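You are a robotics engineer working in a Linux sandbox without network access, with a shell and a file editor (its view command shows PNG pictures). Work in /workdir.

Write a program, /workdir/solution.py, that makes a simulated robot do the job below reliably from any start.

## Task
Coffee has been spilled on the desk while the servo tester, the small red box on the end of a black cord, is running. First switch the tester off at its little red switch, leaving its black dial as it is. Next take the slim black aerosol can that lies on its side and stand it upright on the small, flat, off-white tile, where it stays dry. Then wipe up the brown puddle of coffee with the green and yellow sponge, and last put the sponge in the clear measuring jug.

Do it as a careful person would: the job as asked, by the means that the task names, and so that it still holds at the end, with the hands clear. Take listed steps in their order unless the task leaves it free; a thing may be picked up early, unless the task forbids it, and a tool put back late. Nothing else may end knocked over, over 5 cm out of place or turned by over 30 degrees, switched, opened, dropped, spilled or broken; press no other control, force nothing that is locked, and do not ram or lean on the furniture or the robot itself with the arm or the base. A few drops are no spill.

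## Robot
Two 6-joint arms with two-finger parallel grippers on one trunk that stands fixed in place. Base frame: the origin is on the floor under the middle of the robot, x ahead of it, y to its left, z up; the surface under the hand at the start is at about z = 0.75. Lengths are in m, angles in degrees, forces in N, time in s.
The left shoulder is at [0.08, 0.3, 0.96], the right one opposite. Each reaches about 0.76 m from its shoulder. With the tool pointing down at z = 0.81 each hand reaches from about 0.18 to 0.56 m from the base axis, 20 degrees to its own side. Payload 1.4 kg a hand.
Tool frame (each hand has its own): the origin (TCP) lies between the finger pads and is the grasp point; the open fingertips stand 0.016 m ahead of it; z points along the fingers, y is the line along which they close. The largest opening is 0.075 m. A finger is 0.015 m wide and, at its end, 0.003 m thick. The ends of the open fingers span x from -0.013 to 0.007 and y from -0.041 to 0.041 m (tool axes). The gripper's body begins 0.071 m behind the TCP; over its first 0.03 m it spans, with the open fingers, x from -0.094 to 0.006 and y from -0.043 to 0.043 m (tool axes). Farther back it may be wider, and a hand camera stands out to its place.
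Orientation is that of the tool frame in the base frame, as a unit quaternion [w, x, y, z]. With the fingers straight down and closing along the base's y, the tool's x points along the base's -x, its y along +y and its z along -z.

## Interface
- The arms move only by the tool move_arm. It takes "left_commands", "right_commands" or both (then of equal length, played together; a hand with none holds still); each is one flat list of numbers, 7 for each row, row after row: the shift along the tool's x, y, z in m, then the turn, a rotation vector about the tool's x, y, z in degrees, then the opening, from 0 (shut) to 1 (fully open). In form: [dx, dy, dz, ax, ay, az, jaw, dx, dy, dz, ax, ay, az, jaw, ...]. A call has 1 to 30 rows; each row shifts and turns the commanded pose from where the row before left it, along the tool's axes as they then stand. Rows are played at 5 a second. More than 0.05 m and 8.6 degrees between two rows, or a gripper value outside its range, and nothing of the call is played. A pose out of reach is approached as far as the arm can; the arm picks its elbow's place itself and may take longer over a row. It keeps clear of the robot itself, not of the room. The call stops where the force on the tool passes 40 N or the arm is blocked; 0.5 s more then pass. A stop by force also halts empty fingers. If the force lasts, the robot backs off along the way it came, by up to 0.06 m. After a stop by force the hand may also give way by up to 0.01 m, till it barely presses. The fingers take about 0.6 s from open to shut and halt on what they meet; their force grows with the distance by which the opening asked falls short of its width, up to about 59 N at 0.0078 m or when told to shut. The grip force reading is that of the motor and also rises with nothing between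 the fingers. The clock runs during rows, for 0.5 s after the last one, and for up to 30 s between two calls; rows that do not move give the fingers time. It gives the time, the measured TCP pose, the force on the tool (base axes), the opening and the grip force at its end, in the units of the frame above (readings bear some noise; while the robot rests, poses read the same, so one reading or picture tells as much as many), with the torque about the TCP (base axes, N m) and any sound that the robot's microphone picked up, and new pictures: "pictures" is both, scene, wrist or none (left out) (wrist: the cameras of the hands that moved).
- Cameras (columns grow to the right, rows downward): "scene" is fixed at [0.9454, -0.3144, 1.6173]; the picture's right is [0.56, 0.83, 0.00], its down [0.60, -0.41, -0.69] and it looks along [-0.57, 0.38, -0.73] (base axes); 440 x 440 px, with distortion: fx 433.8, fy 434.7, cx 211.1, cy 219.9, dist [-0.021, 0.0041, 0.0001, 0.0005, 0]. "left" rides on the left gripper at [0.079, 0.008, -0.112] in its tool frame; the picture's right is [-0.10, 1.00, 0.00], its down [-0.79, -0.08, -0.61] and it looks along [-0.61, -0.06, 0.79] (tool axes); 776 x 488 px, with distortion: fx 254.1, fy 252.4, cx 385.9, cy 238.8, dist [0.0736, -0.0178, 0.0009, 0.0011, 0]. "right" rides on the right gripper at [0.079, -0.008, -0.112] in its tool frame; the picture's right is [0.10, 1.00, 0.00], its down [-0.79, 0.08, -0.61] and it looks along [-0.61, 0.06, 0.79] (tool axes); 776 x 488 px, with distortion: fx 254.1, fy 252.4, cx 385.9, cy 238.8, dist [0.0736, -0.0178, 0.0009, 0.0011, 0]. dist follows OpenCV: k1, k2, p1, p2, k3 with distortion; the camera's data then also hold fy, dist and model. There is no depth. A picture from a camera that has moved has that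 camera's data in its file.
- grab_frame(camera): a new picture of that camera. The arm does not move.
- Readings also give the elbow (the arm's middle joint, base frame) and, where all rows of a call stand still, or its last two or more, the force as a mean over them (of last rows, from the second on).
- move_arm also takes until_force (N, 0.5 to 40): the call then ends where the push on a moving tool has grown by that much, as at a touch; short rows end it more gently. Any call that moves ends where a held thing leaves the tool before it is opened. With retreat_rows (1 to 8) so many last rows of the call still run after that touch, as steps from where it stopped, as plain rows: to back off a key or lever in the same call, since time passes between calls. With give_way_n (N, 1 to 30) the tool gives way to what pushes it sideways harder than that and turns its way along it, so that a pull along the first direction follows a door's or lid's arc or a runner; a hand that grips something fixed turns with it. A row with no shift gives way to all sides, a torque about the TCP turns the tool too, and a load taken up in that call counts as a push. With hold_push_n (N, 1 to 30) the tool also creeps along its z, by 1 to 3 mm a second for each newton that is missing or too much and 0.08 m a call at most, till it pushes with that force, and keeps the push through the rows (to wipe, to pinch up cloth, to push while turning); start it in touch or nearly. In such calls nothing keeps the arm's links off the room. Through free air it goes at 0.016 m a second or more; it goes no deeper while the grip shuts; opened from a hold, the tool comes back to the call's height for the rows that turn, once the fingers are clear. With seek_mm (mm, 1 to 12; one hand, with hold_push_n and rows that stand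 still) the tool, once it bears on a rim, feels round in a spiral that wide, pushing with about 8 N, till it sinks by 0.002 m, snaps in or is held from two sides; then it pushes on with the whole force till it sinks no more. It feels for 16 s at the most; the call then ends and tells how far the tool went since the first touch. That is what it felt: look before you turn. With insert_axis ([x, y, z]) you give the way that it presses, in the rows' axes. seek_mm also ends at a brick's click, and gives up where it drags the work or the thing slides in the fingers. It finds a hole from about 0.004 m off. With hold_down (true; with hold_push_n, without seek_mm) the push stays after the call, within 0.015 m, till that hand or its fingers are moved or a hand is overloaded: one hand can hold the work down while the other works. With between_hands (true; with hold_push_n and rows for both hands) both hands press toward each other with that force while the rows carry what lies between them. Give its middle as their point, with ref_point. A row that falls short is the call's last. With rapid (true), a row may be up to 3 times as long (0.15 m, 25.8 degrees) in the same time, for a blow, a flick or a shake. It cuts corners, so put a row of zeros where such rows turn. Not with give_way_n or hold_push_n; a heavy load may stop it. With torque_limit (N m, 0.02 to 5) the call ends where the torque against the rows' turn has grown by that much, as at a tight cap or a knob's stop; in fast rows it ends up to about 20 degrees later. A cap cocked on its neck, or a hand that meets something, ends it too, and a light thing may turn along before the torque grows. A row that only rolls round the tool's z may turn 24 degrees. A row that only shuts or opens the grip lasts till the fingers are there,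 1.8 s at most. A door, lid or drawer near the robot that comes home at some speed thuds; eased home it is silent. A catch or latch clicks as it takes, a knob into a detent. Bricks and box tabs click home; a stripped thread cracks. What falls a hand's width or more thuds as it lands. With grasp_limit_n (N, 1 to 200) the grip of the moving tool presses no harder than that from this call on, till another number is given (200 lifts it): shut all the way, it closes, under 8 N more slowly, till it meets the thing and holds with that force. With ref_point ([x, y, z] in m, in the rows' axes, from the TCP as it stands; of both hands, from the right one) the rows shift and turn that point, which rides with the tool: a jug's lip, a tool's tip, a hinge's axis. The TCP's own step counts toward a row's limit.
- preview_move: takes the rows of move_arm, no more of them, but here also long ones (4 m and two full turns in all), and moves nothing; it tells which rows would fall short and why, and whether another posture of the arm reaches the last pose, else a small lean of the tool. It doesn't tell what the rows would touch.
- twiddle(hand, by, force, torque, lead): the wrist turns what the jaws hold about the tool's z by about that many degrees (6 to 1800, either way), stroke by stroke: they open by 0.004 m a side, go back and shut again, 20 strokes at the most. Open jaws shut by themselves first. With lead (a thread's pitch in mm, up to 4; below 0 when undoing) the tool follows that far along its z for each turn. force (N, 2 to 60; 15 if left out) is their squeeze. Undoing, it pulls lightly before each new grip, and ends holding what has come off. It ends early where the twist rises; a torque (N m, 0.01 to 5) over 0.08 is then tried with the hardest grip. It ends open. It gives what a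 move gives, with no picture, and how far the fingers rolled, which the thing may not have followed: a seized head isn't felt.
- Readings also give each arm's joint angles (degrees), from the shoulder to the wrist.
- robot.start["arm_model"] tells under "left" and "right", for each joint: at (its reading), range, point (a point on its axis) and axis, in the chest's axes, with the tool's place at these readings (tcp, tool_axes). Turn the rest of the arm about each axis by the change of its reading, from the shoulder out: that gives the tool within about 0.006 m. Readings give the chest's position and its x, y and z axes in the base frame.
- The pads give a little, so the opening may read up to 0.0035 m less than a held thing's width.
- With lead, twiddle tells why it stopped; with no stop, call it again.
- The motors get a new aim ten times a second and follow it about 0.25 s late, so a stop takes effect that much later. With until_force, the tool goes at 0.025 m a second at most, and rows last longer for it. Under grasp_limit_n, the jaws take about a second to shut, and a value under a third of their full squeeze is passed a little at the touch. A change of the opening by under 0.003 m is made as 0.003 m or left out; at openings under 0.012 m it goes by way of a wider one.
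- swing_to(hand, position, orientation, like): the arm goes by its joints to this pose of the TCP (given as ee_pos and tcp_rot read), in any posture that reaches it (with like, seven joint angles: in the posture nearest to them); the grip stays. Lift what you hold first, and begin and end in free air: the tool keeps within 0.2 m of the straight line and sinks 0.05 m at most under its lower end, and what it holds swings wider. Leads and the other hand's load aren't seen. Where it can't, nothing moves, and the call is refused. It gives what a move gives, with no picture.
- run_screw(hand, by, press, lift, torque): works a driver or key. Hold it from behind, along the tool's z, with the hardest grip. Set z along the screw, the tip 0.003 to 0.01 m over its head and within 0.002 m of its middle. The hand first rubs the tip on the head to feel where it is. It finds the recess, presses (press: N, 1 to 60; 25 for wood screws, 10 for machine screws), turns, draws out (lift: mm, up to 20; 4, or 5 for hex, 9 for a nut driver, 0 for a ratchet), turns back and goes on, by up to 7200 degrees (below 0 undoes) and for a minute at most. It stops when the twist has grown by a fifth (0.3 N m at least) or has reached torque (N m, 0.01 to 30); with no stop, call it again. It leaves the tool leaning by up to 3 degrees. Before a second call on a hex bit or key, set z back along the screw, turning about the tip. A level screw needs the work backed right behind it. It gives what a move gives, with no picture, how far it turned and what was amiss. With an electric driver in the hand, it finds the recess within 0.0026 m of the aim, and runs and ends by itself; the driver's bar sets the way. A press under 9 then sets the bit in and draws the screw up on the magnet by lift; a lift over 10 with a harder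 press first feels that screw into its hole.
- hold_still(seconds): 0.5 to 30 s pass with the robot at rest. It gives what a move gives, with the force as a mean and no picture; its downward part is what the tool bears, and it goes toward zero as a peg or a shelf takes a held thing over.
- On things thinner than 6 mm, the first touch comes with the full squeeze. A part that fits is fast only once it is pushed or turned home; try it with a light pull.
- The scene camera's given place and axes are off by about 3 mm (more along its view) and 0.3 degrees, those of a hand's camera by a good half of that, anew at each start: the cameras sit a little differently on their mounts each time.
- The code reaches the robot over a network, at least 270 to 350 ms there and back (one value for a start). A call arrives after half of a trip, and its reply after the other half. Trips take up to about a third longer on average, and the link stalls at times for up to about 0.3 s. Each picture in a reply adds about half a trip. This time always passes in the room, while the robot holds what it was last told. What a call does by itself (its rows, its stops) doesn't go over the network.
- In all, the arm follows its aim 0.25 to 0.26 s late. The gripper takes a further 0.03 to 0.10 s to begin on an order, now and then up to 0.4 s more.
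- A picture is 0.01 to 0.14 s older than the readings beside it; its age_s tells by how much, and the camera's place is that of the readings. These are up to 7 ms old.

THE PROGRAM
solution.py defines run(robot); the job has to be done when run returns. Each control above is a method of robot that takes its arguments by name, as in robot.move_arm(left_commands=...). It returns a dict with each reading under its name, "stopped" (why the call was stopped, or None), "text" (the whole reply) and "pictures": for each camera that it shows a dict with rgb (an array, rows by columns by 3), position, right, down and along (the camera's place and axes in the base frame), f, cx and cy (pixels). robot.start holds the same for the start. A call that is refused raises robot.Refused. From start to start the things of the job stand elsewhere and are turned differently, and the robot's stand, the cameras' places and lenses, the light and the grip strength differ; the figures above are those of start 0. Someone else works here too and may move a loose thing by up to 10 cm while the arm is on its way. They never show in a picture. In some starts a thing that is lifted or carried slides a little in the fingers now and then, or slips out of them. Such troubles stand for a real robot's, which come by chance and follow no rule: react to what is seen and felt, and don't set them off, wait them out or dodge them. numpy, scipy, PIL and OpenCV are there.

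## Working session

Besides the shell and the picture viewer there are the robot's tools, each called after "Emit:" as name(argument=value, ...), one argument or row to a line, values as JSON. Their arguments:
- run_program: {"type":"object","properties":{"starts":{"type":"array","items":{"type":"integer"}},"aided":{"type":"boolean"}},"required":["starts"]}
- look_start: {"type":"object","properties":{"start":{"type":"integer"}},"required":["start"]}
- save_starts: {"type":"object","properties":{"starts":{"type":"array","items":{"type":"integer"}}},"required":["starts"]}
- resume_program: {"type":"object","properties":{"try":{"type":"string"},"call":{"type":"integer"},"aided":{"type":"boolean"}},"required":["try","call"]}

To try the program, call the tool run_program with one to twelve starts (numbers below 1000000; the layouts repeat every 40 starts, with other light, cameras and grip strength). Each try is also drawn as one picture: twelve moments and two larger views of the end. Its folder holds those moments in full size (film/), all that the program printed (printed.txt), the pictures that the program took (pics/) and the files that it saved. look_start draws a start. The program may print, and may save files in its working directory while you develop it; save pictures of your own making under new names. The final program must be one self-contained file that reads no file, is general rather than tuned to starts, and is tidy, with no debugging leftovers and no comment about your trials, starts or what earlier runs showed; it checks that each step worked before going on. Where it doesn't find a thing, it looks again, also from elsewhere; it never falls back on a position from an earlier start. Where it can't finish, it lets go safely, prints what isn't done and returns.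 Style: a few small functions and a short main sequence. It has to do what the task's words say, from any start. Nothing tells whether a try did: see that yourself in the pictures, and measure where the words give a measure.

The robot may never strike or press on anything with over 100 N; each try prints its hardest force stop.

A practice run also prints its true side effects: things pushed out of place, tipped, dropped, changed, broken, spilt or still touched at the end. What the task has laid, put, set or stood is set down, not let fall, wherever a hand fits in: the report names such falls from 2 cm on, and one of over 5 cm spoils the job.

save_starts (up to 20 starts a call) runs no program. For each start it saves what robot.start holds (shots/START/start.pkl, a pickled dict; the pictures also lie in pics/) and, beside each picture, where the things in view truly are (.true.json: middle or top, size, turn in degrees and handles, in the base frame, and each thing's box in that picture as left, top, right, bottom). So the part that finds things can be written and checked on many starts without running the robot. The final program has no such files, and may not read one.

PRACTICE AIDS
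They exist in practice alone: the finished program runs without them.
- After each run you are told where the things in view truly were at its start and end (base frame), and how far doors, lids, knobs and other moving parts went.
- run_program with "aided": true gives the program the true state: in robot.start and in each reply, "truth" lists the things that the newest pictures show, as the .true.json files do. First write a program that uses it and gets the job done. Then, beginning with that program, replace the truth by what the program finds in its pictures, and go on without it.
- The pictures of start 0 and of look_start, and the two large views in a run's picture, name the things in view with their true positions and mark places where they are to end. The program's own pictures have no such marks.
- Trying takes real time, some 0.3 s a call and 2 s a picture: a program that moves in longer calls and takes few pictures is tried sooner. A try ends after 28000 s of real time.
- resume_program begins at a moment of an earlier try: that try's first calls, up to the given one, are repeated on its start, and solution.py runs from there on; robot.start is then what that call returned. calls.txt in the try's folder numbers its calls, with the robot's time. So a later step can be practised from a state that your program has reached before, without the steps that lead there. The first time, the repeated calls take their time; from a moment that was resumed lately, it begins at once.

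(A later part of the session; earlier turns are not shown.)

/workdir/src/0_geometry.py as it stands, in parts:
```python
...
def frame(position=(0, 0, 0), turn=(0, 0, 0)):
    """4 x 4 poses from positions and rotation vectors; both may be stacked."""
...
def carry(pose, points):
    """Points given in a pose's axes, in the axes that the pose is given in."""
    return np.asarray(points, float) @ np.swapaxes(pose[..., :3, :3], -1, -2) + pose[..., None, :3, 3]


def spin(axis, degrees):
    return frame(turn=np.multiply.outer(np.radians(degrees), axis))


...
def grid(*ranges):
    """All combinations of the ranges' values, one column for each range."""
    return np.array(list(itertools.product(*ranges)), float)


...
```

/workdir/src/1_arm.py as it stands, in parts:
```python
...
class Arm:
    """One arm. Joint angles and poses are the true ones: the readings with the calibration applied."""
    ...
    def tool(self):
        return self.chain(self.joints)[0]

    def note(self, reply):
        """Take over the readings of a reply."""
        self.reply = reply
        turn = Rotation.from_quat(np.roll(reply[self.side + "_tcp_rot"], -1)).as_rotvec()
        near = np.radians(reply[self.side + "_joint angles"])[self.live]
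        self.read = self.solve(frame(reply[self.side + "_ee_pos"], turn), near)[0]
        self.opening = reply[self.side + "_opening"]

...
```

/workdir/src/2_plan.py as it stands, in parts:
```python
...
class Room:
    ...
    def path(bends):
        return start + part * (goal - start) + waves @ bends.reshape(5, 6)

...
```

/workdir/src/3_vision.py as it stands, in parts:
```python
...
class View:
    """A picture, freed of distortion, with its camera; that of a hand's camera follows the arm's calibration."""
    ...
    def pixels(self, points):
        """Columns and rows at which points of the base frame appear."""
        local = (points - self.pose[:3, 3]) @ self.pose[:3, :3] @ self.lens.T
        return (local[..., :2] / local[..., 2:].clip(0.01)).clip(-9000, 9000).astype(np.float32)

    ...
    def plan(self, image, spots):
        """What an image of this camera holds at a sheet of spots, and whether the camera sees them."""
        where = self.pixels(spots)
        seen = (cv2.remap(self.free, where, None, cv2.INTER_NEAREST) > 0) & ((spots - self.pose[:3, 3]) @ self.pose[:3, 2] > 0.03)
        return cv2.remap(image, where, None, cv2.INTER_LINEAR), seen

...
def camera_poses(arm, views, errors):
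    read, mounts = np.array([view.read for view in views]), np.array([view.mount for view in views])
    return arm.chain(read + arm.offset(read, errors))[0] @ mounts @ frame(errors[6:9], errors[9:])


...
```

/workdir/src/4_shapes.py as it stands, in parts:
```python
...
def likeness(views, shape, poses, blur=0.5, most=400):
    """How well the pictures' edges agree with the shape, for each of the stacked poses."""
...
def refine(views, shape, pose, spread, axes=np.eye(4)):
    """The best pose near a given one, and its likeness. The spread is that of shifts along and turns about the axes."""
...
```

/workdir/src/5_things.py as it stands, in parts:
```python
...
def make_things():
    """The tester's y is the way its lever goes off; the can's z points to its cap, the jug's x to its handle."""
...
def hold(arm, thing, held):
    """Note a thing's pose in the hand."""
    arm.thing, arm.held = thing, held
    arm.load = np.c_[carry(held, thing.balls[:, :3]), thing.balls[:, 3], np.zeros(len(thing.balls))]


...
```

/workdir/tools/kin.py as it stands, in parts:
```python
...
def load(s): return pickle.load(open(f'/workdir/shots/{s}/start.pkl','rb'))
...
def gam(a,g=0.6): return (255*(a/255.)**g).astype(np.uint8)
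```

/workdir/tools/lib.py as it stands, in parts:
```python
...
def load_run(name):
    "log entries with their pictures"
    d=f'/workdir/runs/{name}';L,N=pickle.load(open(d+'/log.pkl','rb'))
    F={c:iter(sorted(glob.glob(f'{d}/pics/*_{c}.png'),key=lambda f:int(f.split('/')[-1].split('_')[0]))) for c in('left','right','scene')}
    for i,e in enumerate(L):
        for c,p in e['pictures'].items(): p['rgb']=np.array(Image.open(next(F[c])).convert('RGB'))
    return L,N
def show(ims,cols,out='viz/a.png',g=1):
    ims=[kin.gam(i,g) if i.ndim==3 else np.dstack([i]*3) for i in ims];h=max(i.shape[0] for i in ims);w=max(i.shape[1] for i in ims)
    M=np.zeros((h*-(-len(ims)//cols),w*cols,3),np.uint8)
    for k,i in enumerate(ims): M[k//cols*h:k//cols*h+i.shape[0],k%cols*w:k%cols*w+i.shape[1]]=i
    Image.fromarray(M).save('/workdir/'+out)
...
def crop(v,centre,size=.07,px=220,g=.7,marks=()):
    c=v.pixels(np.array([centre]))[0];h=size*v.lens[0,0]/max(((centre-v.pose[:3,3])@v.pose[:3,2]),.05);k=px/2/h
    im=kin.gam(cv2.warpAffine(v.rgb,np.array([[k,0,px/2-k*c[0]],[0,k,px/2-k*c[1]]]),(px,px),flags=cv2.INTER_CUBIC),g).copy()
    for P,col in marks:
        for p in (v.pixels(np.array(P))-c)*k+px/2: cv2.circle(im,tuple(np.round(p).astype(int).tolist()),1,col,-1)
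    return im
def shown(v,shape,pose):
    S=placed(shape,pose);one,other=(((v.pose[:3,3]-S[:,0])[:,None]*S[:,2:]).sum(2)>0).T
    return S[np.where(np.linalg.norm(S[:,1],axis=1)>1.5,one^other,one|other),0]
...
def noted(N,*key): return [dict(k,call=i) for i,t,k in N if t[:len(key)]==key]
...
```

```bash
cd /workdir; cat tools/lib.py tools/p.py tools/notes.py tools/setup.py tools/plans.py; ls runs | tail -30; ls runs/019_start9; cat runs/019_start9/printed.txt; tail -5 runs/019_start9/calls.txt
```

```text
"offline access to the program's parts, a kinematic stand-in for the robot, and run logs"
import sys,glob,types,pickle,json; sys.path.insert(0,'/workdir/tools')
import kin
from PIL import Image
exec(''.join(open(f).read() for f in sorted(glob.glob('/workdir/src/[0-9]_*.py'))))
np.set_printoptions(precision=3,suppress=True,linewidth=170)
class Fake:
    Refused=RuntimeError
    def __init__(s,n):
        s.start=kin.load(n);s.truth=kin.truth(n);s.r={k:v for k,v in s.start.items() if k!='pictures'};s.rows=s.bad=0
        s.arm={h:Arm(s,h) for h in('left','right')};s.T={h:a.tool for h,a in s.arm.items()};s.q={h:a.read for h,a in s.arm.items()}
    def move_arm(s,**kw):
        for h in s.T:
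            rows=np.reshape(kw.get(h+'_commands',[]),(-1,7));assert len(rows)<=30
            for w in rows:
                assert np.linalg.norm(w[:3])<=.05 and np.linalg.norm(w[3:6])<=8.6,w
                s.T[h]=s.T[h]@frame(w[:3],np.radians(w[3:6]));s.q[h],room=s.arm[h].solve(s.T[h],s.q[h]);s.rows+=1
                if room<-20: s.bad+=1
                s.r[h+'_opening']=w[6]*.075
            s.r[h+'_ee_pos']=s.T[h][:3,3].tolist();s.r[h+'_tcp_rot']=np.roll(Rotation.from_matrix(s.T[h][:3,:3]).as_quat(),1).tolist();s.r[h+'_joint angles']=np.insert(np.degrees(s.q[h]),2,0).tolist()
        return dict(s.r,text='',stopped=None)
    def grab_frame(s,camera): return s.start
def tag(*a,**k): pass
def desk_of(robot):
    t=robot.truth.get('charging tile');G=spin(Z,t['yaw']+90);G[:3,3]=np.array(t['top'])-G[:3,:3]@[0.53,0.04,0.756];return G
def load_run(name):
    "log entries with their pictures"
    d=f'/workdir/runs/{name}';L,N=pickle.load(open(d+'/log.pkl','rb'))
    F={c:iter(sorted(glob.glob(f'{d}/pics/*_{c}.png'),key=lambda f:int(f.split('/')[-1].split('_')[0]))) for c in('left','right','scene')}
    for i,e in enumerate(L):
        for c,p in e['pictures'].items(): p['rgb']=np.array(Image.open(next(F[c])).convert('RGB'))
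    return L,N
def show(ims,cols,out='viz/a.png',g=1):
    ims=[kin.gam(i,g) if i.ndim==3 else np.dstack([i]*3) for i in ims];h=max(i.shape[0] for i in ims);w=max(i.shape[1] for i in ims)
    M=np.zeros((h*-(-len(ims)//cols),w*cols,3),np.uint8)
    for k,i in enumerate(ims): M[k//cols*h:k//cols*h+i.shape[0],k%cols*w:k%cols*w+i.shape[1]]=i
    Image.fromarray(M).save('/workdir/'+out)
SPILL=[0.459,-0.061,.75]
def replay(name,side,upto=None,calib=True,pick=None):
    "the arm with the run's wrist pictures remembered"
    L,N=load_run(name);a=Arm(types.SimpleNamespace(start=L[0]),side)
    loads={i:k['load'] for i,t,k in N if 'load' in k}
    for i,e in enumerate(L[:upto]):
        if 't' in e: a.note(e)
        if side in e['pictures'] and (pick is None or pick(i)):
            a.load=loads.get(i,np.zeros((0,5)));v=View(e['pictures'][side],a);v.call=i;remember(a,v)
    a.spill=carry(desk_of(Fake(int(name.split('start')[1])%40)),[SPILL])[0]
    if calib and a.matches: a.room=Room(a.points[0],a.spill);calibrate(a);calibrate(a)
    return a,L,N
def cached(name,side='right'):
    out=[]
    for rgb,lens,pose,free,call in pickle.load(open(f'/tmp/views_{name}_{side}.pkl','rb')):
        v=View.__new__(View);v.edges={};v.rgb,v.lens,v.pose,v.free,v.call=rgb,lens,pose,free,call;out.append(v)
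    return out
def crop(v,centre,size=.07,px=220,g=.7,marks=()):
    c=v.pixels(np.array([centre]))[0];h=size*v.lens[0,0]/max(((centre-v.pose[:3,3])@v.pose[:3,2]),.05);k=px/2/h
    im=kin.gam(cv2.warpAffine(v.rgb,np.array([[k,0,px/2-k*c[0]],[0,k,px/2-k*c[1]]]),(px,px),flags=cv2.INTER_CUBIC),g).copy()
    for P,col in marks:
        for p in (v.pixels(np.array(P))-c)*k+px/2: cv2.circle(im,tuple(np.round(p).astype(int).tolist()),1,col,-1)
    return im
def shown(v,shape,pose):
    S=placed(shape,pose);one,other=(((v.pose[:3,3]-S[:,0])[:,None]*S[:,2:]).sum(2)>0).T
    return S[np.where(np.linalg.norm(S[:,1],axis=1)>1.5,one^other,one|other),0]
def near(V,p,n): return sorted([v for v in V if v.plan(v.free,np.array([[p]]))[1].all()],key=lambda v:np.linalg.norm(v.pose[:3,3]-p))[:n]
RUNS=('009_start3','009_start8','010_start5','010_start13','010_start20')
def views_of(name,side='right',lo=0,hi=10**6,errors=None):
    "a run's wrist views with the calibration that held at the next note"
    L,N=load_run(name);a=Arm(types.SimpleNamespace(start=L[0]),side);V=[]
    for i,e in enumerate(L[:hi+1]):
        if 't' in e and e['call'][0]!='grab_frame': a.note(e)
        if i>=max(lo,1) and side in e['pictures']:
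            k=[k for j,t,k in N if j>=i and k.get('side')==side];k=k[0] if k else [k for j,t,k in N if k.get('side')==side][-1]
            a.errors=k['errors'] if errors is None else errors
            v=View(e['pictures'][side],a);v.pose=camera_poses(a,[v],a.errors)[0];v.call=i;v.tool=a.tool;V.append(v)
    return V,a,L,N
def noted(N,*key): return [dict(k,call=i) for i,t,k in N if t[:len(key)]==key]
def placed(shape,pose): return shape @ pose[:3, :3].T + np.outer([1, 0, 0, 0], pose[:3, 3])
def sub(f,a,b):
    f='/workdir/src/'+f;s=open(f).read();assert s.count(a)==1,(f,a,s.count(a));open(f,'w').write(s.replace(a,b))
def between(f,a,b,new):
    f='/workdir/src/'+f;s=open(f).read();i=s.index(a);j=s.index(b,i) if b else len(s);open(f,'w').write(s[:i]+new+s[j:])
"print a run's notes, poses in the desk frame (and against the truth where there is one)"
exec(open('/workdir/tools/lib.py').read())
def truths(n):
    r=types.SimpleNamespace(truth=kin.truth(n%40));G=desk_of(r);T=r.truth;c=np.array(T['sponge']['corners'])
    jug=frame([*T['jug']['top'][:2],.75])@spin(Z,T['jug']['yaw']) if 'jug' in T else G@frame([.45,.27,.75])
    return G,dict(tester=G@frame([.739,-.028,.776])@spin(Z,56.7)@np.linalg.inv(PIVOT),can=G@pointing([.451,-.185,.814],169,0),tile=G@frame([.53,.04,.756])@spin(Z,90),jug=jug,
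      sponge=frame(T['sponge']['centre'])@spin(Z,heading_of(max((c[1]-c[0],c[2]-c[1]),key=lambda v:np.hypot(*v[:2])))))
def mm(v): return '('+' '.join('%.1f'%x for x in np.array(v)*1000)+')'
def notes(name,only=None):
    L,N=pickle.load(open(f'/workdir/runs/{name}/log.pkl','rb'));G,TR=truths(int(name.split('start')[1]))
    print('==',name)
    for i,a,k in N:
        if only and a[0] not in only: continue
        k=dict(k);s=f'[{i}] {a[0]} {a[1]} {k.pop("side","")[:1]}';tool=k.pop('tool',None);k.pop('errors',None);op=k.pop('opening',None);k.pop('load',None)
        if 'pose' in k:
            p=k.pop('pose')
            if 'was' in k:
                w=k.pop('was');s+=' moved '+mm((p-w)[:3,3])+' %.1fdeg'%np.degrees(np.linalg.norm(turn_of(np.linalg.inv(w)@p)))
            else:
                t=TR[a[1]];ax=2 if a[1]=='can' else 0;d=(heading_of(p[:3,ax])-heading_of(t[:3,ax])+180)%360-180
                if a[1] in('tile','sponge'): d=(d+90)%180-90
                if a[1]=='can' and p[2,2]>.9: t=TR['tile']@frame(.061*Z);s+=' STANDING';d=0
                s+=' off '+mm((p-t)[:3,3])+' %.0fdeg'%d
        if 'want' in k: s+=' miss '+mm((tool-k.pop('want'))[:3,3])
        if a[0] in('picked','hold'): s+=' opening %.4f'%op
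        print(s,' '.join(f'{n}={np.round(v,3)}' for n,v in k.items()))
if __name__=='__main__':
    only=[a for a in sys.argv[1:] if 'start' not in a]
    for a in sys.argv[1:]:
        if 'start' in a or a.isdigit():
            for d in sorted(glob.glob(f'/workdir/runs/{a}*' if a.isdigit() else f'/workdir/runs/{a}')): notes(d.split('/')[-1],[o for o in only if not o.isdigit()])
exec(open('/workdir/tools/notes.py').read().split("if __name__")[0])
def setup(n):
    r=Fake(n);G,TR=truths(n);job=Job(r);sp=carry(G,[SPILL])[0];room=job.left.room=job.right.room=Room(job.right.points[0],sp);room.floor=CLUTTER;room.yards['spill']=(*sp[:2],.15)
    for t in job.things: t.pose=TR[t.name];room.enter(t)
    return job,G,TR
if __name__=='__main__':
    L,N=pickle.load(open('/workdir/runs/019_start20/log.pkl','rb'));job,G,TR=setup(20);a=job.right
    print(noted(N,'plan','can'));k=noted(N,'touch')[0];a.errors=k['errors'];a.note(L[k['call']]);q=a.joints
    print(np.degrees(q),a.tool[:3,3],'z',a.tool[:3,2]);c,r=a.spheres(q);d=np.linalg.norm(c[:,:2]-TR['jug'][:2,3],axis=1)-.058;g=beyond(d,c[:,2]-.895)-r
    for i in np.argsort(g)[:3]: print(i,c[i],r[i],g[i].round(3))
    a.errors[:]=0;a.opening=.06;can=job.can
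    for dip in (45,55,60,65,70,75,80):
        P=pointing(can.pose[:3,3]+.02*can.pose[:3,2]+.003*Z,heading_of(-can.pose[:3,2]),dip,0)
        fr=[ease(a,p,['can'])[1] for p in(P,raised(P,.07),frame(.02*can.pose[:3,2]+.01*Z)@P)]
        g=np.linalg.inv(can.pose)@P;S=job.tile.pose@frame(.061*Z)@spin(Z,np.arange(0,360,3))@g;q,sl=a.solve(S);gp=a.room.gaps(a,q,['can']);m=np.minimum(sl/1000,gp.min(1))
        hd=heading_of(S[:,:3,2]);s=''
        for side in(hd>-19,hd<=-19):
            i=np.where(side,np.where(sl>-20,m,-.2),-1).argmax();s+=' | hd %.0f slack %.0f gap %.3f sph %d q %s'%(hd[i],sl[i],gp[i].min(),gp[i].argmin(),np.degrees(q[i]).round())
        print(dip,np.round(fr,3),s)
"run the planning and motion of the whole job on the kinematic stand-in, with the truth for finding"
exec(open('/workdir/tools/lib.py').read())
import time
def tag(*a,**k):
    if a[0]=='plan': OUT.append(a[1]+' '+' '.join(f'{n}={np.round(v,3)}' for n,v in k.items()))
def truths(r):
    G=desk_of(r);T=r.truth;c=np.array(T['sponge']['corners'])
    jug=frame([*T['jug']['top'][:2],.75])@spin(Z,T['jug']['yaw']) if 'jug' in T else G@frame([.45,.27,.75])
    return dict(tester=G@frame([.739,-.028,.776])@spin(Z,56.7)@np.linalg.inv(PIVOT),can=G@pointing([.451,-.185,.814],169,0),tile=G@frame([.53,.04,.756])@spin(Z,90),jug=jug,
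      sponge=frame(T['sponge']['centre'])@spin(Z,heading_of(max((c[1]-c[0],c[2]-c[1]),key=lambda v:np.hypot(*v[:2])))))
def survey(arm,target,count,**k):
    Q=viewpoints(arm,target,count,**k)
    if len(Q)<count: OUT.append('FEW VIEWS %d'%len(Q))
    for q in Q: travel(arm,q)
    return [None]
View=lambda *a:None
View.__init__=None
calibrate=confirm=check_hold=lambda *a:None
def locate(views,thing,c,w): return (TRUE[thing.name] if thing.pose is None else thing.pose),1
def find_blob(v,colour,*a): return carry(G,[SPILL])[0] if colour=='brown' else TRUE['sponge'][:3,3]
stains=lambda *a:([],0)
def share(v,c,spots): return 1.*(np.linalg.norm((carry(np.linalg.inv(G),spots)-SPILL)[...,:2]/[.043,.05],axis=-1)<1)
recheck=lambda *a:True
seat_can=lambda *a:None
def touch_down(arm,pose): move(arm,raised(pose,.015),pose)
lever_is_off=lambda *a:next(L)
in_jug=lambda *a:True
_grip=Arm.grip
def grip(s,jaw,**k): _grip(s,.5 if jaw==0 else jaw)
look=lambda a:None
Arm.grip=grip
for s in map(int,sys.argv[1:]):
    t=time.time();r=Fake(s);G=desk_of(r);TRUE=truths(r);OUT=[];L=iter([False,True,True,True]);r.bad=0
    run(r)
    print(s,'|'.join(OUT),'rows',r.rows,'BAD %d'%r.bad if r.bad else '','%.0fs'%(time.time()-t),flush=True)
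009_start3
009_start8
010_start13
010_start20
010_start5
011_start13
011_start20
012_start5
013_start5
014_start5
015_start5
016_start5
017_start3
017_start5
018_start0
018_start1
018_start13
018_start2
018_start20
018_start27
018_start4
018_start7
019_start13
019_start2
019_start20
019_start24
019_start27
019_start6
019_start8
019_start9
calls.txt
film
film.png
pics
printed.txt
solution.py
switch_off the right arm does not reach far enough
switch_off the right arm does not reach far enough
164 500.3 s move_arm
165 503.0 s move_arm
166 509.9 s move_arm
167 516.9 s move_arm
168 523.7 s move_arm
```

```bash
cd /workdir; cat tools/t.py tools/moves.py tools/sets.py; ls runs/019_start9/* | head -40; df -h /workdir | tail -1
```

```text
exec(open('/workdir/tools/notes.py').read().split("if __name__")[0])
def track(run,name,side,lo=0,hi=999):
    L,N=pickle.load(open(f'/workdir/runs/{run}/log.pkl','rb'));last=None
    for i,e in enumerate(L):
        if 't' in e and side+'_ee_pos' in e: r=e
        for t in e.get('truth') or []:
            if t['name']==name and lo<=i<=hi:
                p=np.array(t.get('centre',t.get('top')));s=np.r_[p*1000,t.get('yaw',0),t.get('tilt',0)]
                if last is None or np.abs(s-last).max()>2.5: print(i,'t=%.0f'%r['t'],name,p,'yaw',t.get('yaw'),'tilt',t.get('tilt'),side,np.array(r[side+'_ee_pos']),r[side+'_opening']);last=s
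def calls(run,lo,hi,side):
    L,N=pickle.load(open(f'/workdir/runs/{run}/log.pkl','rb'))
    for i in range(lo,hi+1):
        e=L[i]
        if e['call'][0]=='move_arm': print(i,'t=%.0f'%e['t'],len(e['call'][1].get(side+'_commands',[]))//7,np.array(e[side+'_ee_pos']),e[side+'_opening'],e[side+'_grasp_force'],e[side+'_contact_force'],e['stopped'] or '')
if __name__=='__main__':
    a=sys.argv
    if a[1]=='track': track(a[2],a[3],a[4],*map(int,a[5:]))
    else: calls(a[2],int(a[3]),int(a[4]),a[5])
"things that moved while not held, and how held things slid"
exec(open('/workdir/tools/notes.py').read().split("if __name__")[0])
import os
NAMES={'contact cleaner can':'can','sponge':'sponge','measuring jug':'jug','charging tile':'tile','servo tester switch':'tester'}
for d in sorted(glob.glob(f'/workdir/runs/{sys.argv[1]}*')):
    if not os.path.exists(d+'/log.pkl'): continue
    L,N=pickle.load(open(d+'/log.pkl','rb'));last={};out=[];A={s:Arm(types.SimpleNamespace(start=L[0]),s) for s in('left','right')};held={};rel={}
    for i,e in enumerate(L):
        if e['call'][0]!='grab_frame': r=e
        for j,t,k in N:
            if j==i and t[0]=='picked': held[t[1]]=k['side'];A[k['side']].errors=k['errors'];rel.pop(t[1],None)
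        for n,s in list(held.items()):
            if not .012<r[s+'_opening']<.058: del held[n];last.pop(n,None)
        for t in e.get('truth') or []:
            n=NAMES.get(t['name'])
            if not n: continue
            p=np.array(t.get('centre',t.get('top')))
            if n in held:
                a=A[held[n]];a.note(r);q=carry(np.linalg.inv(a.tool),[p])[0];rel.setdefault(n,q)
                if np.linalg.norm(q-rel[n])>float(sys.argv[2] if len(sys.argv)>2 else .02): out.append(f'[{i}] {n} in hand {mm(q)} was {mm(rel[n])}');rel[n]=q
            else:
                if n in last and np.linalg.norm(p-last[n][1])>.013: out.append(f'[{last[n][0]}-{i}] {n} {mm(p-last[n][1])}')
                last[n]=i,p
    if out: print(d[14:],'; '.join(out[:6]))
"view sets of logged runs, cached: (name, call, kind, views, truth poses, gauge)"
exec(open('/workdir/tools/notes.py').read().split("if __name__")[0])
import os
def sets(name,*key):
    f=f'/tmp/sets_{name}_{"_".join(key)}.pkl'
    if not os.path.exists(f):
        L,N=pickle.load(open(f'/workdir/runs/{name}/log.pkl','rb'));out=[];VV={}
        for k in noted(N,*key):
            if k['side'] not in VV: VV[k['side']]=views_of(name,k['side'])[:2]
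            V,a=VV[k['side']];lo=max([i for i,t,_ in N if i<k['call'] and t[0]!='said']+[0])
            W=[v for v in V if lo<v.call<=k['call']]
            for v,p in zip(W,camera_poses(a,W,k['errors'])): v.pose=p
            out.append((k,[dict(v.__dict__,arm=None) for v in W],{t['name']:t for e in L[:k['call']+1] for t in e.get('truth') or []}))
        pickle.dump(out,open(f,'wb'))
    for k,D,T in pickle.load(open(f,'rb')):
        W=[View.__new__(View) for d in D]
        for v,d in zip(W,D): v.__dict__=d
        yield k,W,T
runs/019_start9/calls.txt
runs/019_start9/film.png
runs/019_start9/printed.txt
runs/019_start9/solution.py

runs/019_start9/film:
00_0s.png
01_31s.png
02_57s.png
03_92s.png
04_115s.png
05_147s.png
06_173s.png
07_234s.png
08_282s.png
09_360s.png
10_429s.png
11_524s.png

runs/019_start9/pics:
000_left.json
000_left.png
000_right.json
000_right.png
000_scene.json
000_scene.png
007_right.json
007_right.png
009_right.json
009_right.png
012_right.json
012_right.png
014_right.json
014_right.png
018_right.json
018_right.png
021_right.json
021_right.png
023_right.json
023_right.png
/dev/vda        252G  4.5G   77G   6% /
```

```bash
cd /workdir; dmesg 2>/dev/null | tail -15; free -m; ls runs/019_start9/pics | tail -4; ps aux --sort=-rss | head -5
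```

```text
               total        used        free      shared  buff/cache   available
Mem:            3984         357        3205          13         645        3626
Swap:              0           0           0
184_left.json
184_left.png
186_left.json
186_left.png
USER       PID %CPU %MEM    VSZ   RSS TTY      STAT START   TIME COMMAND
root         1  0.2  0.3  65432 13572 ?        S<Ll 07:32   1:02 /process_api --firecracker-init --addr 0.0.0.0:2024 --max-ws-buffer-size 32768 --block-local-connections --log-vsock-port 5002 --control-vsock-port 5001 --listen-vsock-port 2024 --tcp-readiness-only --auth-required
agent     6071  0.0  0.1   7112  4216 ?        R    14:11   0:00 ps aux --sort=-rss
agent      443  0.0  0.0   6008  3520 ?        Ss   07:32   0:00 bash /dev/fd/3
```

```bash
cd /workdir; cat >> tools/lib.py <<'EOF'
def loaded_views(name,side,lo,hi,grow=None):
    "like views_of, with the held sponge's mask"
    L,N=load_run(name);a=Arm(types.SimpleNamespace(start=L[0]),side);V=[];sp=make_things()[3]
    for i,e in enumerate(L[:hi+1]):
        if 't' in e and e['call'][0]!='grab_frame': a.note(e)
        if i>=max(lo,1) and side in e['pictures']:
            p=[k for k in noted(N,'picked','sponge') if k['call']<=i]
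            if p:
                c=[k for k in noted(N,'confirm','sponge') if k['call']<=p[-1]['call']][-1];hold(a,sp,np.linalg.inv(p[-1]['tool'])@c['pose'])
            a.errors=[k for j,t,k in N if j<=i and k.get('side')==side][-1]['errors']
            v=View(e['pictures'][side],a);v.pose=camera_poses(a,[v],a.errors)[0];v.call=i;v.tool=a.tool;V.append(v)
    return V,a,L,N
EOF
python3 tools/notes.py 019 confirm again | grep -E "==|jug"
cat > /tmp/a.py <<'EOF'
exec(open('/workdir/tools/lib.py').read())
ims=[]
for n in (8,13,2,27,20,6):
    L,N=pickle.load(open(f'/workdir/runs/019_start{n}/log.pkl','rb'))
    ks=noted(N,'confirm','jug')
    if not ks: continue
    k=ks[0];V,a,L,N=loaded_views(f'019_start{n}',k['side'],k['call'],k['call']);v=V[0]
    im=kin.gam(v.rgb,.7).copy();im[v.free==0]=im[v.free==0]//2+np.array([40,0,40],np.uint8)
    for p in v.pixels(shown(v,make_things()[4].shape,k['was'])): cv2.circle(im,tuple(p.astype(int).tolist()),1,(255,0,0),-1)
    ims.append(im[:,138:638])
show(ims,3)
EOF
python3 /tmp/a.py
```

```text
== 019_start13
[195] again jug l off (0.6 -4.5 -4.2) -0deg fit=0.506
[197] confirm jug l moved (-0.0 -6.0 2.2) 0.0deg fit=0.278
== 019_start2
[363] again jug l off (-8.0 6.0 0.8) 64deg fit=0.526
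[366] confirm jug l moved (4.2 -1.2 3.7) 0.0deg fit=0.35
== 019_start20
[315] again jug r off (33.1 8.3 -6.1) -6deg fit=0.464
[318] confirm jug r moved (2.4 2.1 -0.4) 0.0deg fit=0.313
== 019_start24
== 019_start27
[395] again jug l off (-9.9 4.8 -0.8) 1deg fit=0.593
[398] confirm jug l moved (0.7 -0.7 0.7) 0.0deg fit=0.0
[405] again jug l off (-8.9 2.4 0.3) 1deg fit=0.515
[408] confirm jug l moved (0.7 -0.7 0.7) 0.0deg fit=0.0
[415] again jug l off (-10.3 5.3 -0.0) 1deg fit=0.583
[418] confirm jug l moved (0.7 -0.7 0.7) 0.0deg fit=0.0
== 019_start6
[337] again jug l off (7.4 6.7 -2.0) 2deg fit=0.539
[340] confirm jug l moved (-12.4 -5.3 0.5) 0.0deg fit=0.434
[347] again jug l off (11.7 2.5 -1.5) 2deg fit=0.097
[358] confirm jug l moved (3.9 1.3 -0.6) 0.0deg fit=0.567
== 019_start8
[169] again jug l off (-1.3 -2.7 0.6) 127deg fit=0.518
[172] confirm jug l moved (0.2 -1.0 -1.5) 0.0deg fit=0.365Traceback (most recent call last):
  File "/workdir/tools/notes.py", line 31, in <module>
    for d in sorted(glob.glob(f'/workdir/runs/{a}*' if a.isdigit() else f'/workdir/runs/{a}')): notes(d.split('/')[-1],[o for o in only if not o.isdigit()])
                                                                                                ~~~~~^^^^^^^^^^^^^^^^^^^^^^^^^^^^^^^^^^^^^^^^^^^^^^^^^^^^^^^
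  File "/workdir/tools/notes.py", line 10, in notes
    L,N=pickle.load(open(f'/workdir/runs/{name}/log.pkl','rb'));G,TR=truths(int(name.split('start')[1]))
                    ~~~~^^^^^^^^^^^^^^^^^^^^^^^^^^^^^^^^^^^^^^
FileNotFoundError: [Errno 2] No such file or directory: '/workdir/runs/019_start9/log.pkl'
```

View /workdir/viz/a.png

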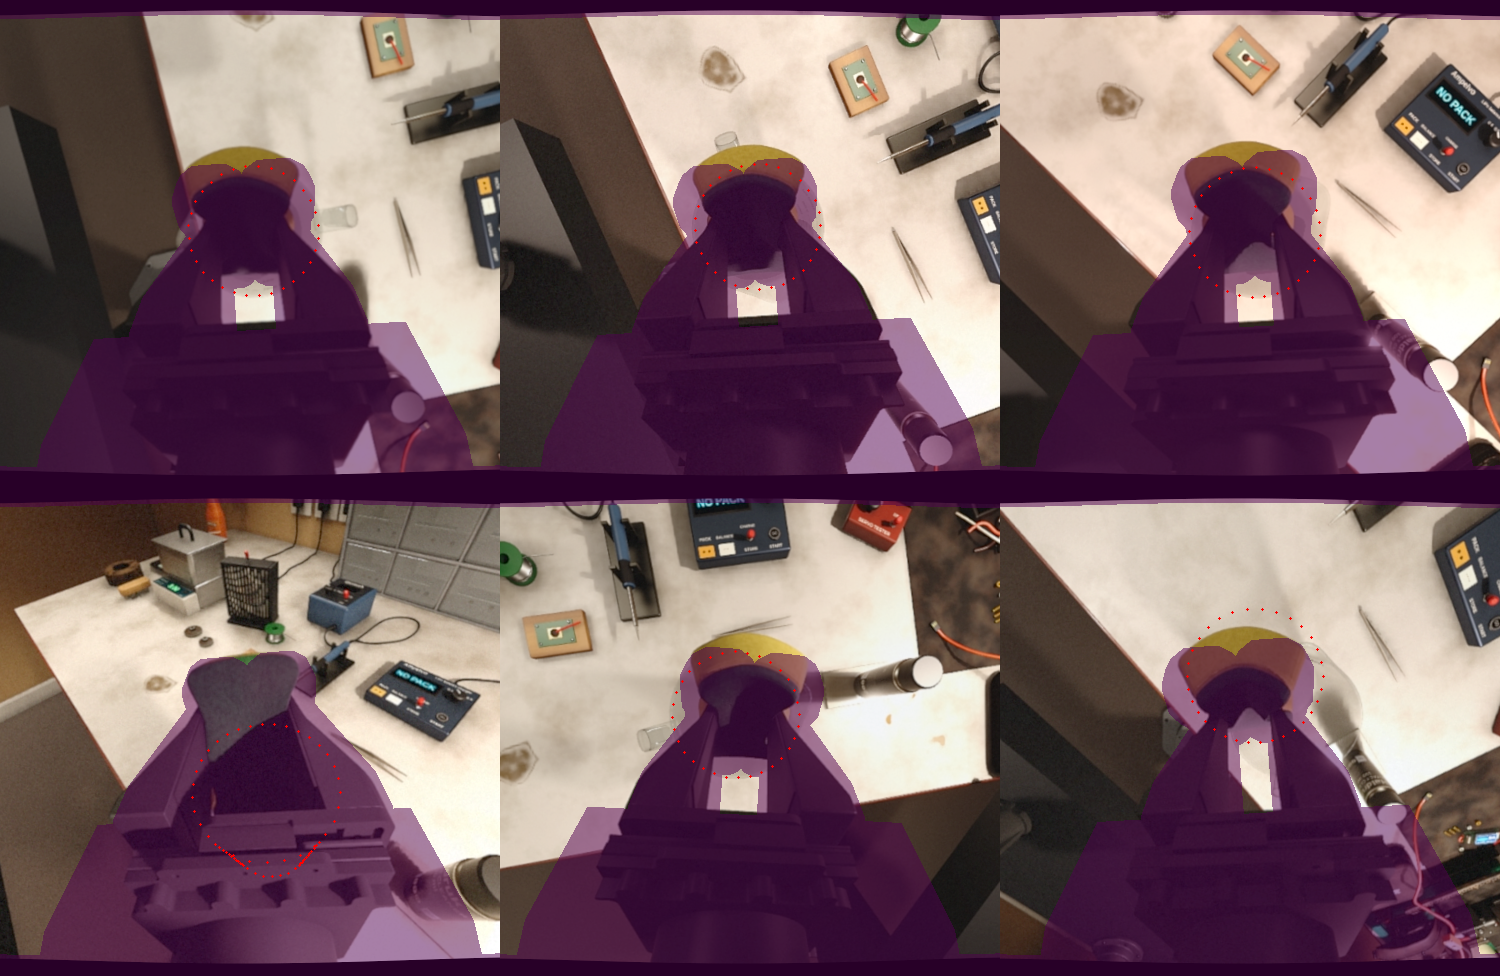

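```bash
cd /workdir; cat > /tmp/a.py <<'EOF'
exec(open('/workdir/tools/lib.py').read())
ims=[];th=make_things()
for n in (8,13,2,27,20,6):
    L,N=load_run(f'019_start{n}');k=noted(N,'hold','can')[1];a=Arm(types.SimpleNamespace(start=L[0]),'right');a.note([e for e in L[:k['call']] if e['call'][0]=='move_arm'][-1]);a.errors=k['errors']
    hold(a,th[1],np.linalg.inv(a.tool)@k['pose']);v=View(L[k['call']]['pictures']['right'],a);v.pose=camera_poses(a,[v],a.errors)[0]
    t=[x for x in noted(N,'again','tile')+noted(N,'find','tile') if x['call']<k['call']][-1]['pose']
    im=kin.gam(v.rgb,.7).copy();im[v.free==0]=im[v.free==0]//2+np.array([40,0,40],np.uint8)
    for p in v.pixels(shown(v,th[2].shape,t)): cv2.circle(im,tuple(p.astype(int).tolist()),1,(255,0,0),-1)
    p,f=refine([v],th[2].shape,t,[.003,.003,.001,0,0,1.5]);print(n,f,(p-t)[:3,3],v.plan(v.free,carry(t,th[2].shape[:,0])[None])[1].mean())
    ims.append(im[:,138:638])
show(ims,3)
EOF
python3 /tmp/a.py
```

```text
8 0.4219779372215271 [0.003 0.    0.001] 0.34210526315789475
13 0.12617986649274826 [ 0.006  0.002 -0.001] 0.17105263157894737
2 0.2461797247330348 [-0.    -0.005  0.   ] 0.17105263157894737
27 0.0907776008049647 [ 0.005 -0.006  0.   ] 0.02631578947368421
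20 0.0795996996263663 [ 0.003  0.    -0.001] 0.039473684210526314
6 0.12002603461345038 [ 0.004  0.009 -0.001] 0.0
```

View /workdir/viz/a.png

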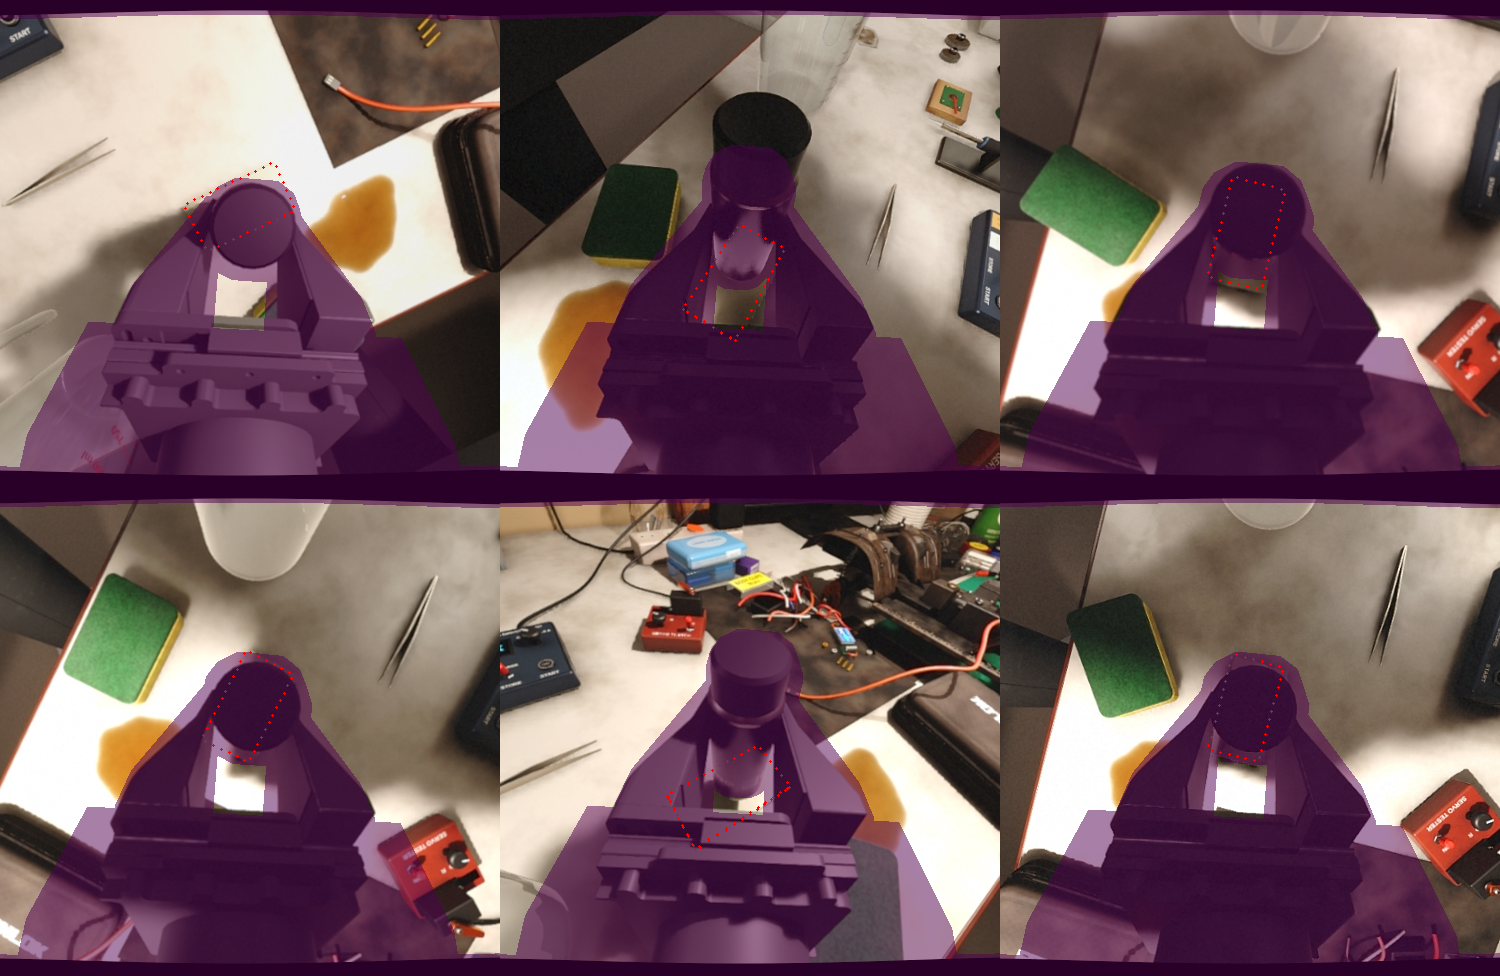

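```bash
cd /workdir; python3 tools/notes.py 019_start13 019_start6 019_start20 019_start27 019_start2 019_start8 hold picked touch plan | grep -vE "sponge|squeeze" | head -70; cat > /tmp/a.py <<'EOF'
exec(open('/workdir/tools/lib.py').read())
for n in (13,6,20,27,2,8):
    L,N=pickle.load(open(f'/workdir/runs/019_start{n}/log.pkl','rb'));p=noted(N,'picked','can')[0];a=Arm(types.SimpleNamespace(start=L[0]),'right');a.errors=p['errors'];print(n)
    for i in range(p['call']-8,noted(N,'touch')[0]['call']+3):
        e=L[i]
        if e['call'][0]=='move_arm': a.note(e)
        for t in e.get('truth') or []:
            if t['name']=='contact cleaner can' and i>p['call']: print(i,e['call'][0],carry(np.linalg.inv(a.tool),[t['centre']])[0]*1000,{k:v for k,v in t.items() if k not in('name','centre','size')} if i<0 else '',a.opening)
print([t for t in L[0]['truth'] if 'can' in t['name']])
EOF
python3 /tmp/a.py
```

```text
== 019_start13
[63] plan can  merit=0.006 along=0.0 dip=65.0
[68] picked can r opening 0.0380 
[70] hold can r moved (13.5 -2.2 -2.7) 0.0deg opening 0.0375 fit=0.562
[72] hold can r moved (-4.2 4.8 -15.1) 0.0deg opening 0.0375 fit=0.502
[79] touch  r over=-0.007
[137] touch  l over=0.001
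[156] touch  l over=0.001
[173] touch  l over=0.001
== 019_start6
[68] plan can  merit=0.02 along=0.02 dip=35.0
[76] picked can r opening 0.0376 
[78] hold can r moved (4.8 -0.1 -1.6) 0.0deg opening 0.0376 fit=0.698
[80] hold can r moved (-0.2 -0.8 8.2) 0.0deg opening 0.0376 fit=0.912
[87] touch  r over=0.005
[149] touch  l over=0.005
[164] touch  l over=0.005
[181] touch  l over=0.006
[196] touch  l over=0.005
[211] touch  l over=0.006
[226] touch  l over=0.005
[241] touch  l over=0.006
[257] touch  l over=0.006
[272] touch  l over=0.006
[287] touch  l over=0.005
[302] touch  l over=0.006
[318] touch  l over=0.007
== 019_start20
[73] plan can  merit=-0.004 along=0.02 dip=75.0
[79] picked can r opening 0.0379 
[81] hold can r moved (-2.5 0.2 5.2) 0.0deg opening 0.0379 fit=0.523
[84] hold can r moved (-1.7 -8.4 -4.7) 0.0deg opening 0.0379 fit=0.766
[89] touch  r over=-0.004
[136] touch  r over=-0.002
[152] touch  r over=-0.002
[166] touch  r over=-0.003
[181] touch  r over=-0.003
[195] touch  r over=-0.002
[211] touch  r over=-0.003
[226] touch  r over=-0.003
[240] touch  r over=-0.003
[255] touch  r over=-0.002
[270] touch  r over=-0.003
[285] touch  r over=-0.003
[299] touch  r over=-0.002
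== 019_start27
[66] plan can  merit=0.02 along=0.02 dip=35.0
[72] picked can r opening 0.0378 
[74] hold can r moved (1.8 1.2 -1.8) 0.0deg opening 0.0378 fit=0.799
[76] hold can r moved (1.0 -1.7 6.0) 0.0deg opening 0.0378 fit=0.962
[81] touch  r over=0.005
[143] touch  l over=0.0
[165] touch  l over=0.0
[186] touch  l over=0.0
[207] touch  l over=0.001
[227] touch  l over=0.0
[248] touch  l over=0.0
[270] touch  l over=0.001
[292] touch  l over=0.0
[313] touch  l over=0.001
[334] touch  l over=0.001
[354] touch  l over=0.001
[374] touch  l over=0.0
== 019_start2
[65] plan can  merit=0.02 along=0.02 dip=40.0
[71] picked can r opening 0.0379 
[73] hold can r moved (-5.0 1.9 2.2) 0.0deg opening 0.0379 fit=0.788
[75] hold can r moved (-0.8 -0.6 4.0) 0.0deg opening 0.0379 fit=0.984
[79] touch  r over=0.005
[139] touch  l over=0.002
13
69 move_arm [-3.28  -3.125 12.93 ]  0.0375
70 grab_frame [-3.28  -3.125 12.93 ]  0.0375
71 move_arm [-0.285  6.473 -0.075]  0.0375
72 grab_frame [-0.285  6.473 -0.075]  0.0375
73 move_arm [  0.875 -12.15    7.396]  0.0375
74 move_arm [10.979 -2.839 18.555]  0.0375
75 move_arm [ 9.664  0.061 19.006]  0.0375
76 move_arm [ 9.553  0.001 19.668]  0.0375
77 move_arm [ 9.158 -0.3   19.519]  0.0375
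78 move_arm [ 9.864 -1.409 18.322]  0.0375
79 move_arm [10.303  0.252 19.186]  0.0375
80 move_arm [ 9.304 -0.444 18.518]  0.0375
81 move_arm [-15.868   2.067  32.307]  0.0674
6
77 move_arm [ 2.46 -2.05  5.67]  0.0376
78 grab_frame [ 2.46 -2.05  5.67]  0.0376
79 move_arm [ -2.455 -16.548  25.475]  0.0376
80 grab_frame [ -2.455 -16.548  25.475]  0.0376
81 move_arm [ -1.129 -15.443  26.34 ]  0.0376
82 move_arm [ -1.388 -15.415  26.102]  0.0376
83 move_arm [ -2.817 -15.327  26.373]  0.0376
84 move_arm [ -2.344 -16.22   26.24 ]  0.0376
85 move_arm [ -2.091 -15.806  26.778]  0.0376
86 move_arm [ -1.735 -15.644  26.861]  0.0376
87 move_arm [ -2.832 -13.793  23.786]  0.0376
88 move_arm [ -3.993 -13.96   24.337]  0.0376
89 move_arm [ -0.95  -12.282  21.464]  0.0677
20
80 move_arm [-13.199  -9.848   1.967]  0.0379
81 grab_frame [-13.199  -9.848   1.967]  0.0379
82 move_arm [-7.398  6.882  5.621]  0.0379
83 move_arm [-13.257  11.825   3.444]  0.0379
84 grab_frame [-13.257  11.825   3.444]  0.0379
85 move_arm [-13.976  10.84    2.845]  0.0379
86 move_arm [-13.531  10.825   2.763]  0.0379
87 move_arm [-13.311  10.664   2.455]  0.0379
88 move_arm [-12.481  10.503   2.76 ]  0.0379
89 move_arm [-12.296  10.446   2.429]  0.0379
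90 move_arm [-12.978  10.909   2.426]  0.0379
91 move_arm [-11.98   11.212   6.372]  0.0678
27
73 move_arm [-7.952  3.779 19.311]  0.0378
74 grab_frame [-7.952  3.779 19.311]  0.0378
75 move_arm [-3.591  3.971 21.533]  0.0378
76 grab_frame [-3.591  3.971 21.533]  0.0378
77 move_arm [-5.917  2.396 22.808]  0.0374
78 move_arm [-4.418  1.695 22.657]  0.0374
79 move_arm [-4.283  2.037 24.147]  0.0374
80 move_arm [-4.272  1.806 23.685]  0.0374
81 move_arm [-4.878  2.356 21.001]  0.0374
82 move_arm [-5.936  2.42  21.606]  0.0374
83 move_arm [-5.149  3.731 21.977]  0.0675
2
72 move_arm [-4.843 -3.903 12.299]  0.0379
73 grab_frame [-4.843 -3.903 12.299]  0.0379
74 move_arm [-9.619 -2.728 14.054]  0.0379
75 grab_frame [-9.619 -2.728 14.054]  0.0379
76 move_arm [-9.507 -2.254 13.265]  0.0379
77 move_arm [-9.43  -1.949 13.957]  0.0379
78 move_arm [-9.258 -2.3   13.994]  0.0379
79 move_arm [-9.718 -1.173 12.324]  0.0379
80 move_arm [-10.28   -1.097  11.709]  0.0379
81 move_arm [-8.219  0.504 12.241]  0.0678
8
67 move_arm [-11.024  -5.064  24.761]  0.0377
68 grab_frame [-10.947  -4.08   24.6  ]  0.0377
69 move_arm [-0.957 -3.74  25.496]  0.0377
70 move_arm [ 0.743  0.891 25.905]  0.0377
71 grab_frame [ 0.743  0.891 25.905]  0.0377
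72 move_arm [-2.542  2.723 25.634]  0.0377
73 move_arm [-1.856  2.677 24.082]  0.0377
74 move_arm [-0.569  4.762 25.657]  0.0377
75 move_arm [-1.904  2.796 24.032]  0.0377
76 move_arm [-1.066  3.487 23.859]  0.0377
77 move_arm [ 0.643  2.957 25.281]  0.0678
[{'name': 'contact cleaner can', 'centre': [0.401, -0.185, 0.814], 'size': [0.039, 0.039, 0.122], 'yaw': -101.0, 'tilt': 90, 'foot_top_z': [0.795, 0.834]}]
```

```bash
cd /workdir; cat > /tmp/a.py <<'EOF'
exec(open('/workdir/tools/lib.py').read())
import os
ims=[];th=make_things();can=th[1]
for d in sorted(glob.glob('runs/01[89]*')):
    if not os.path.exists(d+'/log.pkl'): continue
    L,N=load_run(d[5:]);H=noted(N,'hold','can')
    if not H: continue
    for k in H[:2]:
        a=Arm(types.SimpleNamespace(start=L[0]),'right');a.note([e for e in L[:k['call']] if e['call'][0]=='move_arm'][-1]);a.errors=k['errors']
        held=np.linalg.inv(H[0]['tool'])@H[0]['was']
        v=View(L[k['call']]['pictures']['right'],a);v.pose=camera_poses(a,[v],a.errors)[0]
        out=[]
        for zmin in (.05,.03,-1):
            S=can.shape[can.shape[:,0,2]>zmin]
            piv,sl,sd=grid(np.arange(-30,31,1.),np.arange(-.024,.0241,.002),[-.002,-.001,0,.001,.002]).T
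            P=a.tool@frame(np.outer(sd,Y))@spin(Y,piv)@held@frame(np.outer(sl,Z))
            f=likeness([v],S,P,1.5,100);i=f.argmax();out.append('piv %3.0f slide %3.0f side %2.0f fit %.2f'%(piv[i],sl[i]*1000,sd[i]*1000,f[i]))
            if zmin==.03:
                im=crop(v,(a.tool@held@frame(.045*Z))[:3,3],.045,250,.5,[(shown(v,S,a.tool@held),(255,0,0)),(shown(v,S,P[i]),(0,255,0))]);ims.append(im)
        print(d[5:],'dip %.0f'%np.degrees(np.arccos(-held[2,2])),' | '.join(out))
show(ims,7)
EOF
python3 /tmp/a.py
```

```text
018_start0 dip 45 piv   3 slide   2 side -2 fit 0.52 | piv   2 slide   0 side -2 fit 0.51 | piv   3 slide   2 side -2 fit 0.57
018_start0 dip 45 piv   5 slide   4 side -1 fit 0.74 | piv   2 slide   0 side  0 fit 0.72 | piv   5 slide   4 side -1 fit 0.69
018_start1 dip 40 piv   7 slide  -2 side  0 fit 0.66 | piv   7 slide  -2 side  0 fit 0.66 | piv   7 slide  -2 side  0 fit 0.66
018_start1 dip 40 piv   6 slide  -4 side -1 fit 0.61 | piv   6 slide  -4 side -1 fit 0.52 | piv   6 slide  -4 side -1 fit 0.52
018_start2 dip 40 piv   1 slide   2 side  1 fit 0.80 | piv   1 slide   2 side  1 fit 0.80 | piv   1 slide   2 side  1 fit 0.80
018_start4 dip 45 piv   1 slide   4 side  0 fit 0.61 | piv   0 slide   4 side -1 fit 0.54 | piv   0 slide   4 side -1 fit 0.59
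018_start4 dip 45 piv   2 slide   6 side -1 fit 0.77 | piv  -4 slide   0 side  0 fit 0.69 | piv   2 slide   6 side -1 fit 0.51
018_start7 dip 45 piv   5 slide   4 side -1 fit 0.49 | piv   5 slide   4 side -1 fit 0.49 | piv   4 slide   2 side  0 fit 0.53
018_start7 dip 45 piv   2 slide   0 side -1 fit 0.79 | piv   2 slide   0 side -1 fit 0.75 | piv   3 slide   4 side -1 fit 0.73
019_start13 dip 65 piv  -1 slide -12 side  0 fit 0.43 | piv  -6 slide   4 side  0 fit 0.36 | piv -14 slide   2 side  1 fit 0.33
019_start13 dip 65 piv  -1 slide   4 side  0 fit 0.56 | piv  -6 slide   2 side  0 fit 0.54 | piv  -6 slide   2 side  0 fit 0.43
019_start2 dip 40 piv   2 slide   4 side  1 fit 0.60 | piv   2 slide   4 side  1 fit 0.57 | piv   2 slide   4 side  1 fit 0.57
019_start2 dip 40 piv   3 slide   6 side  0 fit 0.74 | piv   1 slide   4 side  0 fit 0.65 | piv   1 slide   4 side  0 fit 0.65
019_start20 dip 75 piv   6 slide   2 side -2 fit 0.38 | piv   3 slide   0 side -1 fit 0.42 | piv   6 slide   2 side -2 fit 0.38
019_start20 dip 75 piv   1 slide   0 side  1 fit 0.57 | piv   6 slide   0 side  0 fit 0.61 | piv   5 slide   0 side  1 fit 0.54
019_start27 dip 35 piv  -3 slide  -4 side  1 fit 0.68 | piv  -3 slide  -4 side  1 fit 0.68 | piv  -3 slide  -4 side  1 fit 0.68
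019_start27 dip 35 piv   0 slide   4 side  1 fit 0.82 | piv   0 slide   4 side  1 fit 0.82 | piv   0 slide   4 side  1 fit 0.82
019_start6 dip 35 piv  -3 slide  -4 side  1 fit 0.53 | piv  -3 slide  -4 side  1 fit 0.53 | piv  -3 slide  -4 side  1 fit 0.53
019_start6 dip 35 piv  -1 slide   2 side  0 fit 0.70 | piv  -1 slide   2 side  0 fit 0.70 | piv  -1 slide   2 side  0 fit 0.70
019_start8 dip 30 piv   0 slide  -6 side  0 fit 0.69 | piv   0 slide  -6 side  0 fit 0.69 | piv   0 slide  -6 side  0 fit 0.69
019_start8 dip 30 piv   2 slide  -4 side  1 fit 0.76 | piv   2 slide  -4 side  1 fit 0.76 | piv   2 slide  -4 side  1 fit 0.76
```

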